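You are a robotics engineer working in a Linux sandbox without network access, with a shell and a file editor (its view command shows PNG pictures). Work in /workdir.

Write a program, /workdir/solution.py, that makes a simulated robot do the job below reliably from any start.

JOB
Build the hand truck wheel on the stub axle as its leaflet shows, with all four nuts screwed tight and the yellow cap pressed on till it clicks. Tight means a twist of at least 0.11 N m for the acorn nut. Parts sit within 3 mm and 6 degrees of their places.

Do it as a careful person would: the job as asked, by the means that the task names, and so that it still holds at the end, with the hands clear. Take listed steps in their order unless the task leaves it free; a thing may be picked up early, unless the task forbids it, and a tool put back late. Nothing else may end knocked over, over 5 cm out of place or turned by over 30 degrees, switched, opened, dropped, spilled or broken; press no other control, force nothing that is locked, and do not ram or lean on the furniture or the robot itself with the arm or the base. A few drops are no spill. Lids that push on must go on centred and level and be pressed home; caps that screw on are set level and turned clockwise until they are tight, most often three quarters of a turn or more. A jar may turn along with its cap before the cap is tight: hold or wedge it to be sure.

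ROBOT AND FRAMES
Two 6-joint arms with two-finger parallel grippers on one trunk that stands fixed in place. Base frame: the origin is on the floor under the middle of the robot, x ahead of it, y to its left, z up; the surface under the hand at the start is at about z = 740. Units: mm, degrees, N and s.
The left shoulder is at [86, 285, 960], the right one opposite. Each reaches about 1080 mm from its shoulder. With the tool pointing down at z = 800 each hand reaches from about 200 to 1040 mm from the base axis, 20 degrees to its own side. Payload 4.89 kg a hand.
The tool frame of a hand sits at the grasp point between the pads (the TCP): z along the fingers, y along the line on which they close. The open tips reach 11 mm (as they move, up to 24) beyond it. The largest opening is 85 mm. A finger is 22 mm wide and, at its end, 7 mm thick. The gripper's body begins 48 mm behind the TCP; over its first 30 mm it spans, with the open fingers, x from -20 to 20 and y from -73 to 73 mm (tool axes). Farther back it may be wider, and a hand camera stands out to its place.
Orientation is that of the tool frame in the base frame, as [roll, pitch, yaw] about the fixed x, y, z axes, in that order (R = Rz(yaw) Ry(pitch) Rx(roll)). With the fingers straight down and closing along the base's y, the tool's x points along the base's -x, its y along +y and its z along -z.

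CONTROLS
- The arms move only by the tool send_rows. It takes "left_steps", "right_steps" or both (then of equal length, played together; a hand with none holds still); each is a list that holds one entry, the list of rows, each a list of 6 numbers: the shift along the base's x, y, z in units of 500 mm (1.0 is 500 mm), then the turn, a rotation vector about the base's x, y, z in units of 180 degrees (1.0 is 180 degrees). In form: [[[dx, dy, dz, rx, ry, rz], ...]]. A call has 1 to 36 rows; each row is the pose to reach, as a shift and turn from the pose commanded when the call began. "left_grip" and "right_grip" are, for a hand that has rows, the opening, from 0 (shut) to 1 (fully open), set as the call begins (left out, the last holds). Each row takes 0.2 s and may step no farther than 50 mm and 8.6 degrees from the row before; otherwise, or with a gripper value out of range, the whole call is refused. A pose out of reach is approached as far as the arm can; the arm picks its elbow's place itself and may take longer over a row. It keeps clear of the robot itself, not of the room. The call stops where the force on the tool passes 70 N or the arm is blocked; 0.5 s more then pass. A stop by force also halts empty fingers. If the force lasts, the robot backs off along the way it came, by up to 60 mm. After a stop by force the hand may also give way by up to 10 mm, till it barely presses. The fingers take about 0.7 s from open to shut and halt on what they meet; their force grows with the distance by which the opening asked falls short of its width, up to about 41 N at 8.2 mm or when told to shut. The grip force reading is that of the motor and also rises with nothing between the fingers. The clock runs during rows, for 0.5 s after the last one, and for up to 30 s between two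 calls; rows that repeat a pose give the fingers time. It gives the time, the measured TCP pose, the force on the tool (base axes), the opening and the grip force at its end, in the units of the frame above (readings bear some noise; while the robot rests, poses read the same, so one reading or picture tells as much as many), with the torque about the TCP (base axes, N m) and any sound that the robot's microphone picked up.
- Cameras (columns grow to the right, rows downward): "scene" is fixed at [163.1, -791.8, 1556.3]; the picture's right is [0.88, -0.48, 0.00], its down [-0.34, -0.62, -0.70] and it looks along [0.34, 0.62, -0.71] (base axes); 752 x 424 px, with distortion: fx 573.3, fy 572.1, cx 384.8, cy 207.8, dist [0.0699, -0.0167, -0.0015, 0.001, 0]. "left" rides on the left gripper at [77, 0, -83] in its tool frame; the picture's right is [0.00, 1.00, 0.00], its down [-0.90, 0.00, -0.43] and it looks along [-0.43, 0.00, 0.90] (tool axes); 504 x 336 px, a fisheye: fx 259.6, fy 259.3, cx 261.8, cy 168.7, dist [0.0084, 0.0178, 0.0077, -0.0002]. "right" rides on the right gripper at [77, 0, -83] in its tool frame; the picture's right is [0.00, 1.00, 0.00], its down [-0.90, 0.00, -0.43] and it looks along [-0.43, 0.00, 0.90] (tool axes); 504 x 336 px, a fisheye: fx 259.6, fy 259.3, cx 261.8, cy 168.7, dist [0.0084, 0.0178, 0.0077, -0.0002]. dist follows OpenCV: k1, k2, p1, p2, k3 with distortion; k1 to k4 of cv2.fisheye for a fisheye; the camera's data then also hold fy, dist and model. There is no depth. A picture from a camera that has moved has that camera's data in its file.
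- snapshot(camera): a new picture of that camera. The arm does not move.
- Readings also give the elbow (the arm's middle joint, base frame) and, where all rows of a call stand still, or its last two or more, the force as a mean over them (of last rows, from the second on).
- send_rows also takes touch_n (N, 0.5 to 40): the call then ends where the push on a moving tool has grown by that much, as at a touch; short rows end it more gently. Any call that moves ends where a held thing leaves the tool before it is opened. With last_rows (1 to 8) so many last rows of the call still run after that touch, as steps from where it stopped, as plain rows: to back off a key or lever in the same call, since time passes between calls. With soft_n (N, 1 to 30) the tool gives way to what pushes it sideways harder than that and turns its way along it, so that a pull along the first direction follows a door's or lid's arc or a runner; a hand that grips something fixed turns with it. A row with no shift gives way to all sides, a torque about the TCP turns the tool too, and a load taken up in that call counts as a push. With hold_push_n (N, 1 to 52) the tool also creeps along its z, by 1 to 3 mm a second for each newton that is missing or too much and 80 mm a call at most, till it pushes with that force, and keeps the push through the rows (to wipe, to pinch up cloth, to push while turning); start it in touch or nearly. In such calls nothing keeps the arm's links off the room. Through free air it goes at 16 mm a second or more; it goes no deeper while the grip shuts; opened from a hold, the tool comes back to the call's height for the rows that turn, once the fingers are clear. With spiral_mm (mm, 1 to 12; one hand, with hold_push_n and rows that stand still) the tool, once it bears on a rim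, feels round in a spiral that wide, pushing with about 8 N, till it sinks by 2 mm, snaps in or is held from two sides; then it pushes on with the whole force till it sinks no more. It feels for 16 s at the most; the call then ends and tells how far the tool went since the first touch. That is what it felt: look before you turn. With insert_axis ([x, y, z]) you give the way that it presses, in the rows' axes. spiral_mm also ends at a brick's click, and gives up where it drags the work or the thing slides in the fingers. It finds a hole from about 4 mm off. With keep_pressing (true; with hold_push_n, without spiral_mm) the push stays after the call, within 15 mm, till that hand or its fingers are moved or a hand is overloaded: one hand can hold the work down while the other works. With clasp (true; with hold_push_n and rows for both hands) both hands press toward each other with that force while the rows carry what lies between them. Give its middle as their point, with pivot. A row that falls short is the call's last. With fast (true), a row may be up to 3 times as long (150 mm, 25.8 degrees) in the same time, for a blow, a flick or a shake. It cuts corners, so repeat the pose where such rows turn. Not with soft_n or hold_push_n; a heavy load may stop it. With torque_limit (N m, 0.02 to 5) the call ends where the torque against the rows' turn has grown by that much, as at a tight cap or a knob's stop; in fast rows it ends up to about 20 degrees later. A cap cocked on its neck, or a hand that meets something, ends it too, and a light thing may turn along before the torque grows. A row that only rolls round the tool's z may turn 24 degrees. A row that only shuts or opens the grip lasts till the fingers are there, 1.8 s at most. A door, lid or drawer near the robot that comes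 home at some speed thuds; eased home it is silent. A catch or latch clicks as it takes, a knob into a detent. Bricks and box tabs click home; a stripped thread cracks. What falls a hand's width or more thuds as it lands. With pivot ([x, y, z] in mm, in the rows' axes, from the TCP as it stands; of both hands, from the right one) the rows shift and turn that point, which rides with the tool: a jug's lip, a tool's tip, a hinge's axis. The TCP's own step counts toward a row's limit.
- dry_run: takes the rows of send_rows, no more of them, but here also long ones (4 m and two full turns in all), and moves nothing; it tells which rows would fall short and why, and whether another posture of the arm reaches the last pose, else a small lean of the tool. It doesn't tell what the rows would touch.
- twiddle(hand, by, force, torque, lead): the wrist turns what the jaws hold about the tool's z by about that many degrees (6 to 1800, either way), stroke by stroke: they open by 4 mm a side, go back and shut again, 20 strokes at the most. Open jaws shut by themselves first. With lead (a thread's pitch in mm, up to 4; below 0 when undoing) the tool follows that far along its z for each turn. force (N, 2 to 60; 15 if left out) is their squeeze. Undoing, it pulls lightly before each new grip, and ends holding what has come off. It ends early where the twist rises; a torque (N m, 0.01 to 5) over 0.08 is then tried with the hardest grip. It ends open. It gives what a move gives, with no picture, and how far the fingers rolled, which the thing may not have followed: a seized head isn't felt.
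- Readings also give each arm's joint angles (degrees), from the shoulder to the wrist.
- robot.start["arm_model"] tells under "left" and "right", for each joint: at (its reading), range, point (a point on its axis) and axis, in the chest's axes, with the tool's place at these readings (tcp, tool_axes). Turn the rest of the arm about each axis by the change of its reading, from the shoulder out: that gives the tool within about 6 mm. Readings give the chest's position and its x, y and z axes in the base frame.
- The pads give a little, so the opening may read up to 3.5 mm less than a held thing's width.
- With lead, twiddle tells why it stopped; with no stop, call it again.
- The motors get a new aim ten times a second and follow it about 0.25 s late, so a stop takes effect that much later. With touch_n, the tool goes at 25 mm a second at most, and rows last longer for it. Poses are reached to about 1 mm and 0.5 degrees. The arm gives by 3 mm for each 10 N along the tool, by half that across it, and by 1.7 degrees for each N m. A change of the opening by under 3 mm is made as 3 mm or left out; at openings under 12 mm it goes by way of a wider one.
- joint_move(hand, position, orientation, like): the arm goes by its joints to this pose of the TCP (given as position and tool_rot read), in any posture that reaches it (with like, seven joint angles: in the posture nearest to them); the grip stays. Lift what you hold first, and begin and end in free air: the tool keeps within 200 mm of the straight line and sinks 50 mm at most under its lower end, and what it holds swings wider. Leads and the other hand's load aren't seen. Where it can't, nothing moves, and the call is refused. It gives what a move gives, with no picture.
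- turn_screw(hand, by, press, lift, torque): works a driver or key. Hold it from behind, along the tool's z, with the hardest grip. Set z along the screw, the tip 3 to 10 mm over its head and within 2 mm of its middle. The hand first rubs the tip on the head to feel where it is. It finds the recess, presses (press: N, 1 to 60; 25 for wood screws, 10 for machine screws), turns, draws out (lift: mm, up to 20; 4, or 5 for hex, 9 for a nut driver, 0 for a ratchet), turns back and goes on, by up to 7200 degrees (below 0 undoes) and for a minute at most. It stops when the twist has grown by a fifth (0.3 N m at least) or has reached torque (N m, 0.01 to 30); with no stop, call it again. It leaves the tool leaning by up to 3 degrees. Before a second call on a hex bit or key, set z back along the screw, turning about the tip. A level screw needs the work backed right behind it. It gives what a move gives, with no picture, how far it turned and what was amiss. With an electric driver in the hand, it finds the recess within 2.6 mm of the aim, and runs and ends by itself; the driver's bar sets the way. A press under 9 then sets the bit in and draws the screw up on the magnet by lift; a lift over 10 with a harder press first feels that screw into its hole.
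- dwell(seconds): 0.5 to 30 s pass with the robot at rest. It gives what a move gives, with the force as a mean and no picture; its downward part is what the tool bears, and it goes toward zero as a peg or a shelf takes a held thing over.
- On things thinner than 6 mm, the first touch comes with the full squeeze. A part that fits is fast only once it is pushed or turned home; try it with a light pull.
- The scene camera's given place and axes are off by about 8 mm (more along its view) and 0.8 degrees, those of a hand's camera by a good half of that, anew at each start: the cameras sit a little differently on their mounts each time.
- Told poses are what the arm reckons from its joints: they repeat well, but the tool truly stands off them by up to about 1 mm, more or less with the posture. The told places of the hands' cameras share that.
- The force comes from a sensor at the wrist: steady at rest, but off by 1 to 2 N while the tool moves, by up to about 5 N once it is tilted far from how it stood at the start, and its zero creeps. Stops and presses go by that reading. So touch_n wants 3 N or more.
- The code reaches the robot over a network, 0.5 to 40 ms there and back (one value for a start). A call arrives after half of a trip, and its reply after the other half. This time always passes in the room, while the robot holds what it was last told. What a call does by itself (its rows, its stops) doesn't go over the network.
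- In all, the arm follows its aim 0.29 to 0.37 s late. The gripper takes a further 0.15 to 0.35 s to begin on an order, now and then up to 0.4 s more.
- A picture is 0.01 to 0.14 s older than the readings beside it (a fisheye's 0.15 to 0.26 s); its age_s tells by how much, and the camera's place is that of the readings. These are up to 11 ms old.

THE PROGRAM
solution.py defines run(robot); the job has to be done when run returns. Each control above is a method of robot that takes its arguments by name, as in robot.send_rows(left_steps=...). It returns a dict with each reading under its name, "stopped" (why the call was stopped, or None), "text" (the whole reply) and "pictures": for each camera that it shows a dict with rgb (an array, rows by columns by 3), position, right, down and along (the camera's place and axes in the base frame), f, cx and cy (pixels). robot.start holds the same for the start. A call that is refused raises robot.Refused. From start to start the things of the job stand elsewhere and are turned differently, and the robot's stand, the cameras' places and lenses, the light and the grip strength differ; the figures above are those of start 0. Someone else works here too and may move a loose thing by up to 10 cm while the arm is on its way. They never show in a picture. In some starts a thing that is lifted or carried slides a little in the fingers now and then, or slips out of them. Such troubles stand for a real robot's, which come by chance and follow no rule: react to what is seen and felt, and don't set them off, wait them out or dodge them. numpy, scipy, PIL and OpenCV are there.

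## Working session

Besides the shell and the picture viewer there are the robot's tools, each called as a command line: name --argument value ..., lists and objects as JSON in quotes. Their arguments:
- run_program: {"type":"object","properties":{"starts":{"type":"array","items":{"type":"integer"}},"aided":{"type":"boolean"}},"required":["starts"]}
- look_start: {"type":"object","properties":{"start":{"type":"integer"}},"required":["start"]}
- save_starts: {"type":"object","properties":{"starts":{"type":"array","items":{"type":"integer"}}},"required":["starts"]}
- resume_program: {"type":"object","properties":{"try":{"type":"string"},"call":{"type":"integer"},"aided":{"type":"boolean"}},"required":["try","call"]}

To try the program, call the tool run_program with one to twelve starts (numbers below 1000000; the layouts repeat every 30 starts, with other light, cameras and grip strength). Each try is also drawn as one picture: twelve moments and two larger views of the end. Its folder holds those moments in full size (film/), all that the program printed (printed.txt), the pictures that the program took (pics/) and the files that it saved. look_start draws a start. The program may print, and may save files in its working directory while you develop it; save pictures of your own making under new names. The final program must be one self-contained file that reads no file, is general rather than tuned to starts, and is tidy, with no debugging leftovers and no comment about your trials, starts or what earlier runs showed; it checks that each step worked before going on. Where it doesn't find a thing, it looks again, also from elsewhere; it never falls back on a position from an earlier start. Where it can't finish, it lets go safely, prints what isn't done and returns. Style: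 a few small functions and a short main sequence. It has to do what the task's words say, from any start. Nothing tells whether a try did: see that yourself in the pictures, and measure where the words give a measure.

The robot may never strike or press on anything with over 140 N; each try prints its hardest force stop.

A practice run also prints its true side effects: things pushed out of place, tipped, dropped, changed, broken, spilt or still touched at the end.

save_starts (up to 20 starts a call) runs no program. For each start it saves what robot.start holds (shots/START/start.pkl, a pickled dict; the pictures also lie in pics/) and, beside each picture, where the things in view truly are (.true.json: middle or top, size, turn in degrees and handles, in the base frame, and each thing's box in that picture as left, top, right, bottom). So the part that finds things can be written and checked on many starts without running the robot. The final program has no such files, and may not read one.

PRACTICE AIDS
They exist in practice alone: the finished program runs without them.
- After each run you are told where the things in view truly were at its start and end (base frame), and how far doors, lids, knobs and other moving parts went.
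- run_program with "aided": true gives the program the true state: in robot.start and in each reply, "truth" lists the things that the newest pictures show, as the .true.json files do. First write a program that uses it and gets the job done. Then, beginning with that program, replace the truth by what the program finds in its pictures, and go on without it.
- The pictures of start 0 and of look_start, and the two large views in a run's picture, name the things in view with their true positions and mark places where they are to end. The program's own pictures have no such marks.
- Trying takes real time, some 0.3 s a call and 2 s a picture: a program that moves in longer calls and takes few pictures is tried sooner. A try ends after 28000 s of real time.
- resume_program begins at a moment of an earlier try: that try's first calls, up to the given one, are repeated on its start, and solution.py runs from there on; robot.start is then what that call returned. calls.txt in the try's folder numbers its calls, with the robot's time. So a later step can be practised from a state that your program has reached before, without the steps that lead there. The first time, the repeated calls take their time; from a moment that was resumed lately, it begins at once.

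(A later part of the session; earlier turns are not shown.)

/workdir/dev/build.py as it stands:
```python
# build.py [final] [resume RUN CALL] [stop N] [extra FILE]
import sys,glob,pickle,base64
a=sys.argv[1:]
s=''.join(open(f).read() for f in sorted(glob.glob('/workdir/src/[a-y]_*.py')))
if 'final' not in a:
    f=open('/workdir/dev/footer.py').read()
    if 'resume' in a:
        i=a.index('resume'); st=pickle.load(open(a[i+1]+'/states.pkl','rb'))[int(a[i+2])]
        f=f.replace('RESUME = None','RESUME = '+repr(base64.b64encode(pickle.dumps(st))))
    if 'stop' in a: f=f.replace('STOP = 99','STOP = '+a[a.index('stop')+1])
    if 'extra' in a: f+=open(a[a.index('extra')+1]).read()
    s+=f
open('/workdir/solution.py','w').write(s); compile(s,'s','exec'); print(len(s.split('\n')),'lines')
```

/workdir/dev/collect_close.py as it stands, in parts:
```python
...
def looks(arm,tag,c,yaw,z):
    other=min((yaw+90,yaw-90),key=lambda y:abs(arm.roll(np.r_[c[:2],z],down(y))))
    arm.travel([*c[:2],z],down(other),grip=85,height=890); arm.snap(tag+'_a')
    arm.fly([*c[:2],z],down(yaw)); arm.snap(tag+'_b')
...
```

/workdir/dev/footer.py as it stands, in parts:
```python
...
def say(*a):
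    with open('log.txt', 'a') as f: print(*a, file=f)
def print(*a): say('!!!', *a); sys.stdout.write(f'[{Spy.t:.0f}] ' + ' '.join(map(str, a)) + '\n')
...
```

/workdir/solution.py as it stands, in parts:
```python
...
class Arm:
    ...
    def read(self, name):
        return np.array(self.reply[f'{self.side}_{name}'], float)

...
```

run_program --starts '[30,35,37,49]' --aided true

```text
start 30: the program crashed; ended at 3 s after 1 calls; force stops 0; side effects: none; picture: runs/014_start30/film.png
truly, at the start (base frame, mm): axle collar middle [702.0, -16.0, 748.0], turned 174.0 degrees; axle washer middle [730.0, -278.0, 755.0], turned -90.0 degrees; ball bearing middle [695.0, -86.0, 745.0], turned -16.0 degrees; wheel hub middle [365.0, -105.0, 766.0], turned 107.0 degrees; spacer sleeve middle [604.0, -504.0, 752.0], turned 86.0 degrees; ball bearing middle [875.0, -421.0, 745.0], turned 177.0 degrees; foam tire middle [651.0, 138.0, 766.0], turned -107.0 degrees; rim plate middle [433.0, -301.0, 746.0], turned 69.0 degrees; axle washer middle [730.0, -342.0, 755.0], turned -90.0 degrees; acorn nut middle [532.0, 345.0, 747.0], turned -119.0 degrees; acorn nut middle [647.0, 422.0, 747.0], turned -18.0 degrees; acorn nut middle [362.0, 109.0, 747.0], turned 2.0 degrees; acorn nut middle [773.0, 322.0, 747.0], turned -59.0 degrees; axle cap middle [595.0, -384.0, 751.0], turned -178.0 degrees; wheel leaflet middle [896.0, -114.0, 873.0], turned -88.0 degrees
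truly, at the end (base frame, mm): axle collar middle [702.0, -16.0, 748.0], turned 174.0 degrees; axle washer middle [730.0, -278.0, 755.0], turned -90.0 degrees; ball bearing middle [695.0, -86.0, 745.0], turned -16.0 degrees; wheel hub middle [365.0, -105.0, 766.0], turned 107.0 degrees; spacer sleeve middle [604.0, -504.0, 752.0], turned 86.0 degrees; ball bearing middle [875.0, -421.0, 745.0], turned 177.0 degrees; foam tire middle [651.0, 138.0, 766.0], turned -107.0 degrees; rim plate middle [433.0, -301.0, 746.0], turned 69.0 degrees; axle washer middle [730.0, -342.0, 755.0], turned -90.0 degrees; acorn nut middle [532.0, 345.0, 747.0], turned -119.0 degrees; acorn nut middle [647.0, 422.0, 747.0], turned -18.0 degrees; acorn nut middle [362.0, 109.0, 747.0], turned 2.0 degrees; acorn nut middle [773.0, 322.0, 747.0], turned -59.0 degrees; axle cap middle [595.0, -384.0, 751.0], turned -178.0 degrees; wheel leaflet middle [896.0, -114.0, 873.0], turned -88.0 degrees; filter cover middle [540.0, 810.0, 773.0], turned -90.0 degrees
    if action(*arguments):
       ~~~~~~^^^^^^^^^^^^
  File "solution.py", line 827, in survey
    table = self.table = Table(self.find_stand())
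                               ~~~~~~~~~~~~~~~^^
  File "solution.py", line 789, in find_stand
    self.go(self.right, np.array(at, float), down(), 85)
    ~~~~~~~^^^^^^^^^^^^^^^^^^^^^^^^^^^^^^^^^^^^^^^^^^^^^
  File "solution.py", line 771, in go
    other.travel(other.rest, down(), *around)
    ~~~~~~~~~~~~^^^^^^^^^^^^^^^^^^^^^^^^^^^^^
  File "solution.py", line 693, in travel
    self.move([poses[0], *poses, poses[-1], (at, tool)], grip=grip, fast=not self.hold, **pace)
    ~~~~~~~~~^^^^^^^^^^^^^^^^^^^^^^^^^^^^^^^^^^^^^^^^^^^^^^^^^^^^^^^^^^^^^^^^^^^^^^^^^^^^^^^^^^
  File "solution.py", line 651, in move
    if not self.play(poses, **options):
           ~~~~~~~~~^^^^^^^^^^^^^^^^^^
  File "solution.py", line 631, in play
    self.reply = self.robot.send_rows(**{f'{self.side}_steps': [steps]}, **options)
                 ~~~~~~~~~~~~~~~~~~~~^^^^^^^^^^^^^^^^^^^^^^^^^^^^^^^^^^^^^^^^^^^^^^
  File "solution.py", line 1131, in send_rows
    say(f"  {Spy.n} t{r['t']:.0f} {side[0]} {'.'.join(who[-2:])} {len(k[side + '_steps'][0])} {o or ''} p{g('position')} F{g('contact_force')} Tz{g('wrist_torque')[2]} gap{g('finger_gap')}",
    ~~~^^^^^^^^^^^^^^^^^^^^^^^^^^^^^^^^^^^^^^^^^^^^^^^^^^^^^^^^^^^^^^^^^^^^^^^^^^^^^^^^^^^^^^^^^^^^^^^^^^^^^^^^^^^^^^^^^^^^^^^^^^^^^^^^^^^^^^^^^^^^^^^^^^^^^^^^^^^^^^^^^^^^^^^^^^^^^^^^^^^^^^^
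        (r['stopped'] or '')[:75], r.get('heard') or '', extra or '')
        ^^^^^^^^^^^^^^^^^^^^^^^^^^^^^^^^^^^^^^^^^^^^^^^^^^^^^^^^^^^^^
  File "solution.py", line 1120, in say
    with open('log.txt', 'a') as f: print(*a, file=f)
                                    ~~~~~^^^^^^^^^^^^
TypeError: print() got an unexpected keyword argument 'file'

During handling of the above exception, another exception occurred:

Traceback (most recent call last):
  File "solution.py", line 1196, in run
    except Exception: say(traceback.format_exc()); raise
                      ~~~^^^^^^^^^^^^^^^^^^^^^^^^
  File "solution.py", line 1120, in say
    with open('log.txt', 'a') as f: print(*a, file=f)
                                    ~~~~~^^^^^^^^^^^^
TypeError: print() got an unexpected keyword argument 'file'

start 35: the program crashed; ended at 3 s after 1 calls; force stops 0; side effects: none; picture: runs/014_start35/film.png
truly, at the start (base frame, mm): axle collar middle [435.0, -79.0, 748.0], turned -43.0 degrees; axle washer middle [730.0, -278.0, 755.0], turned -90.0 degrees; ball bearing middle [735.0, -145.0, 745.0], turned -15.0 degrees; wheel hub middle [403.0, -243.0, 766.0], turned -129.0 degrees; spacer sleeve middle [528.0, -426.0, 752.0], turned -7.0 degrees; ball bearing middle [740.0, -476.0, 745.0], turned -108.0 degrees; foam tire middle [584.0, 151.0, 766.0], turned -146.0 degrees; rim plate middle [477.0, -564.0, 746.0], turned 100.0 degrees; axle washer middle [728.0, -334.0, 755.0], turned -93.0 degrees; acorn nut middle [386.0, -14.0, 747.0], turned -88.0 degrees; acorn nut middle [392.0, 325.0, 747.0], turned 159.0 degrees; acorn nut middle [647.0, 333.0, 747.0], turned -39.0 degrees; acorn nut middle [802.0, 297.0, 747.0], turned -56.0 degrees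; axle cap middle [634.0, -312.0, 751.0], turned 168.0 degrees; wheel leaflet middle [895.0, -179.0, 873.0], turned -92.0 degrees
truly, at the end (base frame, mm): axle collar middle [435.0, -79.0, 748.0], turned -43.0 degrees; axle washer middle [730.0, -278.0, 755.0], turned -90.0 degrees; ball bearing middle [735.0, -145.0, 745.0], turned -15.0 degrees; wheel hub middle [403.0, -243.0, 766.0], turned -129.0 degrees; spacer sleeve middle [528.0, -426.0, 752.0], turned -7.0 degrees; ball bearing middle [740.0, -476.0, 745.0], turned -108.0 degrees; foam tire middle [584.0, 151.0, 766.0], turned -146.0 degrees; rim plate middle [477.0, -564.0, 746.0], turned 100.0 degrees; axle washer middle [728.0, -334.0, 755.0], turned -93.0 degrees; acorn nut middle [386.0, -14.0, 747.0], turned -88.0 degrees; acorn nut middle [392.0, 325.0, 747.0], turned 159.0 degrees; acorn nut middle [647.0, 333.0, 747.0], turned -39.0 degrees; acorn nut middle [802.0, 297.0, 747.0], turned -56.0 degrees; axle cap middle [634.0, -312.0, 751.0], turned 168.0 degrees; wheel leaflet middle [895.0, -179.0, 873.0], turned -92.0 degrees; filter cover middle [540.0, 810.0, 773.0], turned -90.0 degrees
    if action(*arguments):
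       ~~~~~~^^^^^^^^^^^^
  File "solution.py", line 827, in survey
    table = self.table = Table(self.find_stand())
                               ~~~~~~~~~~~~~~~^^
  File "solution.py", line 789, in find_stand
    self.go(self.right, np.array(at, float), down(), 85)
    ~~~~~~~^^^^^^^^^^^^^^^^^^^^^^^^^^^^^^^^^^^^^^^^^^^^^
  File "solution.py", line 771, in go
    other.travel(other.rest, down(), *around)
    ~~~~~~~~~~~~^^^^^^^^^^^^^^^^^^^^^^^^^^^^^
  File "solution.py", line 693, in travel
    self.move([poses[0], *poses, poses[-1], (at, tool)], grip=grip, fast=not self.hold, **pace)
    ~~~~~~~~~^^^^^^^^^^^^^^^^^^^^^^^^^^^^^^^^^^^^^^^^^^^^^^^^^^^^^^^^^^^^^^^^^^^^^^^^^^^^^^^^^^
  File "solution.py", line 651, in move
    if not self.play(poses, **options):
           ~~~~~~~~~^^^^^^^^^^^^^^^^^^
  File "solution.py", line 631, in play
    self.reply = self.robot.send_rows(**{f'{self.side}_steps': [steps]}, **options)
                 ~~~~~~~~~~~~~~~~~~~~^^^^^^^^^^^^^^^^^^^^^^^^^^^^^^^^^^^^^^^^^^^^^^
  File "solution.py", line 1131, in send_rows
    say(f"  {Spy.n} t{r['t']:.0f} {side[0]} {'.'.join(who[-2:])} {len(k[side + '_steps'][0])} {o or ''} p{g('position')} F{g('contact_force')} Tz{g('wrist_torque')[2]} gap{g('finger_gap')}",
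    ~~~^^^^^^^^^^^^^^^^^^^^^^^^^^^^^^^^^^^^^^^^^^^^^^^^^^^^^^^^^^^^^^^^^^^^^^^^^^^^^^^^^^^^^^^^^^^^^^^^^^^^^^^^^^^^^^^^^^^^^^^^^^^^^^^^^^^^^^^^^^^^^^^^^^^^^^^^^^^^^^^^^^^^^^^^^^^^^^^^^^^^^^^
        (r['stopped'] or '')[:75], r.get('heard') or '', extra or '')
        ^^^^^^^^^^^^^^^^^^^^^^^^^^^^^^^^^^^^^^^^^^^^^^^^^^^^^^^^^^^^^
  File "solution.py", line 1120, in say
    with open('log.txt', 'a') as f: print(*a, file=f)
                                    ~~~~~^^^^^^^^^^^^
TypeError: print() got an unexpected keyword argument 'file'

During handling of the above exception, another exception occurred:

Traceback (most recent call last):
  File "solution.py", line 1196, in run
    except Exception: say(traceback.format_exc()); raise
                      ~~~^^^^^^^^^^^^^^^^^^^^^^^^
  File "solution.py", line 1120, in say
    with open('log.txt', 'a') as f: print(*a, file=f)
                                    ~~~~~^^^^^^^^^^^^
TypeError: print() got an unexpected keyword argument 'file'

start 37: the program crashed; ended at 3 s after 1 calls; force stops 0; side effects: none; picture: runs/014_start37/film.png
truly, at the start (base frame, mm): axle collar middle [761.0, 27.0, 748.0], turned 93.0 degrees; axle washer middle [780.0, -328.0, 755.0], turned -90.0 degrees; ball bearing middle [501.0, -220.0, 745.0], turned 19.0 degrees; wheel hub middle [609.0, -350.0, 766.0], turned -75.0 degrees; spacer sleeve middle [778.0, -232.0, 752.0], turned -137.0 degrees; ball bearing middle [725.0, -444.0, 745.0], turned 166.0 degrees; foam tire middle [846.0, 286.0, 766.0], turned 143.0 degrees; rim plate middle [676.0, -622.0, 746.0], turned 145.0 degrees; axle washer middle [780.0, -392.0, 755.0], turned -90.0 degrees; acorn nut middle [472.0, -154.0, 747.0], turned 151.0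 degrees; acorn nut middle [726.0, 72.0, 747.0], turned -131.0 degrees; acorn nut middle [482.0, 214.0, 747.0], turned 40.0 degrees; acorn nut middle [611.0, 198.0, 747.0], turned 155.0 degrees; axle cap middle [694.0, -54.0, 751.0], turned 28.0 degrees
truly, at the end (base frame, mm): axle collar middle [761.0, 27.0, 748.0], turned 93.0 degrees; axle washer middle [780.0, -328.0, 755.0], turned -90.0 degrees; ball bearing middle [501.0, -220.0, 745.0], turned 19.0 degrees; wheel hub middle [609.0, -350.0, 766.0], turned -75.0 degrees; spacer sleeve middle [778.0, -232.0, 752.0], turned -137.0 degrees; ball bearing middle [725.0, -444.0, 745.0], turned 166.0 degrees; foam tire middle [846.0, 286.0, 766.0], turned 143.0 degrees; rim plate middle [676.0, -622.0, 746.0], turned 145.0 degrees; axle washer middle [780.0, -392.0, 755.0], turned -90.0 degrees; acorn nut middle [472.0, -154.0, 747.0], turned 151.0 degrees; acorn nut middle [726.0, 72.0, 747.0], turned -131.0 degrees; acorn nut middle [482.0, 214.0, 747.0], turned 40.0 degrees; acorn nut middle [611.0, 198.0, 747.0], turned 155.0 degrees; axle cap middle [694.0, -54.0, 751.0], turned 28.0 degrees; filter cover middle [590.0, 760.0, 773.0], turned -90.0 degrees
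    if action(*arguments):
       ~~~~~~^^^^^^^^^^^^
  File "solution.py", line 827, in survey
    table = self.table = Table(self.find_stand())
                               ~~~~~~~~~~~~~~~^^
  File "solution.py", line 789, in find_stand
    self.go(self.right, np.array(at, float), down(), 85)
    ~~~~~~~^^^^^^^^^^^^^^^^^^^^^^^^^^^^^^^^^^^^^^^^^^^^^
  File "solution.py", line 771, in go
    other.travel(other.rest, down(), *around)
    ~~~~~~~~~~~~^^^^^^^^^^^^^^^^^^^^^^^^^^^^^
  File "solution.py", line 693, in travel
    self.move([poses[0], *poses, poses[-1], (at, tool)], grip=grip, fast=not self.hold, **pace)
    ~~~~~~~~~^^^^^^^^^^^^^^^^^^^^^^^^^^^^^^^^^^^^^^^^^^^^^^^^^^^^^^^^^^^^^^^^^^^^^^^^^^^^^^^^^^
  File "solution.py", line 651, in move
    if not self.play(poses, **options):
           ~~~~~~~~~^^^^^^^^^^^^^^^^^^
  File "solution.py", line 631, in play
    self.reply = self.robot.send_rows(**{f'{self.side}_steps': [steps]}, **options)
                 ~~~~~~~~~~~~~~~~~~~~^^^^^^^^^^^^^^^^^^^^^^^^^^^^^^^^^^^^^^^^^^^^^^
  File "solution.py", line 1131, in send_rows
    say(f"  {Spy.n} t{r['t']:.0f} {side[0]} {'.'.join(who[-2:])} {len(k[side + '_steps'][0])} {o or ''} p{g('position')} F{g('contact_force')} Tz{g('wrist_torque')[2]} gap{g('finger_gap')}",
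    ~~~^^^^^^^^^^^^^^^^^^^^^^^^^^^^^^^^^^^^^^^^^^^^^^^^^^^^^^^^^^^^^^^^^^^^^^^^^^^^^^^^^^^^^^^^^^^^^^^^^^^^^^^^^^^^^^^^^^^^^^^^^^^^^^^^^^^^^^^^^^^^^^^^^^^^^^^^^^^^^^^^^^^^^^^^^^^^^^^^^^^^^^^
        (r['stopped'] or '')[:75], r.get('heard') or '', extra or '')
        ^^^^^^^^^^^^^^^^^^^^^^^^^^^^^^^^^^^^^^^^^^^^^^^^^^^^^^^^^^^^^
  File "solution.py", line 1120, in say
    with open('log.txt', 'a') as f: print(*a, file=f)
                                    ~~~~~^^^^^^^^^^^^
TypeError: print() got an unexpected keyword argument 'file'

During handling of the above exception, another exception occurred:

Traceback (most recent call last):
  File "solution.py", line 1196, in run
    except Exception: say(traceback.format_exc()); raise
                      ~~~^^^^^^^^^^^^^^^^^^^^^^^^
  File "solution.py", line 1120, in say
    with open('log.txt', 'a') as f: print(*a, file=f)
                                    ~~~~~^^^^^^^^^^^^
TypeError: print() got an unexpected keyword argument 'file'

start 49: the program crashed; ended at 3 s after 1 calls; force stops 0; side effects: none; picture: runs/014_start49/film.png
truly, at the start (base frame, mm): axle collar middle [656.0, -37.0, 748.0], turned 18.0 degrees; axle washer middle [730.0, -328.0, 755.0], turned -90.0 degrees; ball bearing middle [711.0, -488.0, 745.0], turned 1.0 degrees; wheel hub middle [514.0, -326.0, 766.0], turned -24.0 degrees; spacer sleeve middle [666.0, -120.0, 752.0], turned 69.0 degrees; ball bearing middle [743.0, -630.0, 745.0], turned 170.0 degrees; foam tire middle [422.0, 45.0, 766.0], turned -146.0 degrees; rim plate middle [462.0, -576.0, 746.0], turned -85.0 degrees; axle washer middle [721.0, -398.0, 753.0], turned -90.0 degrees; acorn nut middle [596.0, 245.0, 747.0], turned 3.0 degrees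; acorn nut middle [763.0, 168.0, 747.0], turned 23.0 degrees; acorn nut middle [439.0, 344.0, 747.0], turned 21.0 degrees; acorn nut middle [631.0, 189.0, 747.0], turned -52.0 degrees; axle cap middle [800.0, -484.0, 751.0], turned -132.0 degrees; wheel leaflet middle [899.0, -145.0, 873.0], turned -90.0 degrees
truly, at the end (base frame, mm): axle collar middle [656.0, -37.0, 748.0], turned 18.0 degrees; axle washer middle [730.0, -328.0, 755.0], turned -90.0 degrees; ball bearing middle [711.0, -488.0, 745.0], turned 1.0 degrees; wheel hub middle [514.0, -326.0, 766.0], turned -24.0 degrees; spacer sleeve middle [666.0, -120.0, 752.0], turned 69.0 degrees; ball bearing middle [743.0, -630.0, 745.0], turned 170.0 degrees; foam tire middle [422.0, 45.0, 766.0], turned -146.0 degrees; rim plate middle [462.0, -576.0, 746.0], turned -85.0 degrees; axle washer middle [721.0, -398.0, 753.0], turned -90.0 degrees; acorn nut middle [596.0, 245.0, 747.0], turned 3.0 degrees; acorn nut middle [763.0, 168.0, 747.0], turned 23.0 degrees; acorn nut middle [439.0, 344.0, 747.0], turned 21.0 degrees; acorn nut middle [631.0, 189.0, 747.0], turned -52.0 degrees; axle cap middle [800.0, -484.0, 751.0], turned -132.0 degrees; filter cover middle [540.0, 760.0, 773.0], turned -90.0 degrees; wheel leaflet middle [899.0, -145.0, 873.0], turned -90.0 degrees
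    if action(*arguments):
       ~~~~~~^^^^^^^^^^^^
  File "solution.py", line 827, in survey
    table = self.table = Table(self.find_stand())
                               ~~~~~~~~~~~~~~~^^
  File "solution.py", line 789, in find_stand
    self.go(self.right, np.array(at, float), down(), 85)
    ~~~~~~~^^^^^^^^^^^^^^^^^^^^^^^^^^^^^^^^^^^^^^^^^^^^^
  File "solution.py", line 771, in go
    other.travel(other.rest, down(), *around)
    ~~~~~~~~~~~~^^^^^^^^^^^^^^^^^^^^^^^^^^^^^
  File "solution.py", line 693, in travel
    self.move([poses[0], *poses, poses[-1], (at, tool)], grip=grip, fast=not self.hold, **pace)
    ~~~~~~~~~^^^^^^^^^^^^^^^^^^^^^^^^^^^^^^^^^^^^^^^^^^^^^^^^^^^^^^^^^^^^^^^^^^^^^^^^^^^^^^^^^^
  File "solution.py", line 651, in move
    if not self.play(poses, **options):
           ~~~~~~~~~^^^^^^^^^^^^^^^^^^
  File "solution.py", line 631, in play
    self.reply = self.robot.send_rows(**{f'{self.side}_steps': [steps]}, **options)
                 ~~~~~~~~~~~~~~~~~~~~^^^^^^^^^^^^^^^^^^^^^^^^^^^^^^^^^^^^^^^^^^^^^^
  File "solution.py", line 1131, in send_rows
    say(f"  {Spy.n} t{r['t']:.0f} {side[0]} {'.'.join(who[-2:])} {len(k[side + '_steps'][0])} {o or ''} p{g('position')} F{g('contact_force')} Tz{g('wrist_torque')[2]} gap{g('finger_gap')}",
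    ~~~^^^^^^^^^^^^^^^^^^^^^^^^^^^^^^^^^^^^^^^^^^^^^^^^^^^^^^^^^^^^^^^^^^^^^^^^^^^^^^^^^^^^^^^^^^^^^^^^^^^^^^^^^^^^^^^^^^^^^^^^^^^^^^^^^^^^^^^^^^^^^^^^^^^^^^^^^^^^^^^^^^^^^^^^^^^^^^^^^^^^^^^
        (r['stopped'] or '')[:75], r.get('heard') or '', extra or '')
        ^^^^^^^^^^^^^^^^^^^^^^^^^^^^^^^^^^^^^^^^^^^^^^^^^^^^^^^^^^^^^
  File "solution.py", line 1120, in say
    with open('log.txt', 'a') as f: print(*a, file=f)
                                    ~~~~~^^^^^^^^^^^^
TypeError: print() got an unexpected keyword argument 'file'

During handling of the above exception, another exception occurred:

Traceback (most recent call last):
  File "solution.py", line 1196, in run
    except Exception: say(traceback.format_exc()); raise
                      ~~~^^^^^^^^^^^^^^^^^^^^^^^^
  File "solution.py", line 1120, in say
    with open('log.txt', 'a') as f: print(*a, file=f)
                                    ~~~~~^^^^^^^^^^^^
TypeError: print() got an unexpected keyword argument 'file'
```

```bash
cd /workdir; python3 - <<'E'
s=open('dev/footer.py').read()
s=s.replace("f: print(*a, file=f)","f: f.write(' '.join(map(str, a)) + '\\n')").replace("say(traceback.format_exc()); raise","say(traceback.format_exc()); print('CRASH', traceback.format_exc().split('\\n')[-2][:200])")
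open('dev/footer.py','w').write(s)
E
python3 dev/build.py stop 9
```

```text
1197 lines
```

run_program --starts '[35]' --aided true

```text
start 35: the program ran to its end; ended at 472 s after 262 calls; force stops 0; side effects: none; picture: runs/015_start35/film.png
truly, at the start (base frame, mm): axle collar middle [435.0, -79.0, 748.0], turned -43.0 degrees; axle washer middle [730.0, -278.0, 755.0], turned -90.0 degrees; ball bearing middle [735.0, -145.0, 745.0], turned -15.0 degrees; wheel hub middle [403.0, -243.0, 766.0], turned -129.0 degrees; spacer sleeve middle [528.0, -426.0, 752.0], turned -7.0 degrees; ball bearing middle [740.0, -476.0, 745.0], turned -108.0 degrees; foam tire middle [584.0, 151.0, 766.0], turned -146.0 degrees; rim plate middle [477.0, -564.0, 746.0], turned 100.0 degrees; axle washer middle [728.0, -334.0, 755.0], turned -93.0 degrees; acorn nut middle [386.0, -14.0, 747.0], turned -88.0 degrees; acorn nut middle [392.0, 325.0, 747.0], turned 159.0 degrees; acorn nut middle [647.0, 333.0, 747.0], turned -39.0 degrees; acorn nut middle [802.0, 297.0, 747.0], turned -56.0 degrees; axle cap middle [634.0, -312.0, 751.0], turned 168.0 degrees; wheel leaflet middle [895.0, -179.0, 873.0], turned -92.0 degrees
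truly, at the end (base frame, mm): axle collar middle [565.0, -100.0, 762.0], turned -43.0 degrees; axle washer middle [565.0, -100.0, 771.0], turned -26.0 degrees; ball bearing middle [565.0, -100.0, 778.0], turned 25.0 degrees; wheel hub middle [565.0, -99.0, 799.0], turned -95.0 degrees; spacer sleeve middle [565.0, -100.0, 796.0], turned -19.0 degrees; ball bearing middle [565.0, -100.0, 814.0], turned -111.0 degrees; foam tire middle [565.0, -100.0, 795.0], turned 167.0 degrees; rim plate middle [565.0, -99.0, 813.0], turned 175.0 degrees; axle washer middle [728.0, -334.0, 755.0], turned -93.0 degrees; acorn nut middle [594.0, -75.0, 821.0], turned -79.0 degrees; acorn nut middle [392.0, 325.0, 747.0], turned 159.0 degrees; acorn nut middle [647.0, 333.0, 747.0], turned -39.0 degrees; acorn nut middle [802.0, 297.0, 747.0], turned -56.0 degrees; axle cap middle [634.0, -312.0, 751.0], turned 168.0 degrees; filter cover middle [540.0, 810.0, 773.0], turned -90.0 degrees
[472] Not done: nut, nut, nut, washer, cap
```

```bash
cd /workdir; wc -l src/*.py; ls runs | tail -5
```

```text
   53 src/a_base.py
  138 src/b_shapes.py
  227 src/c_view.py
  124 src/d_table.py
  173 src/e_arm.py
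  260 src/f_cell.py
  136 src/g_job.py
 1111 total
014_start30
014_start35
014_start37
014_start49
015_start35
```

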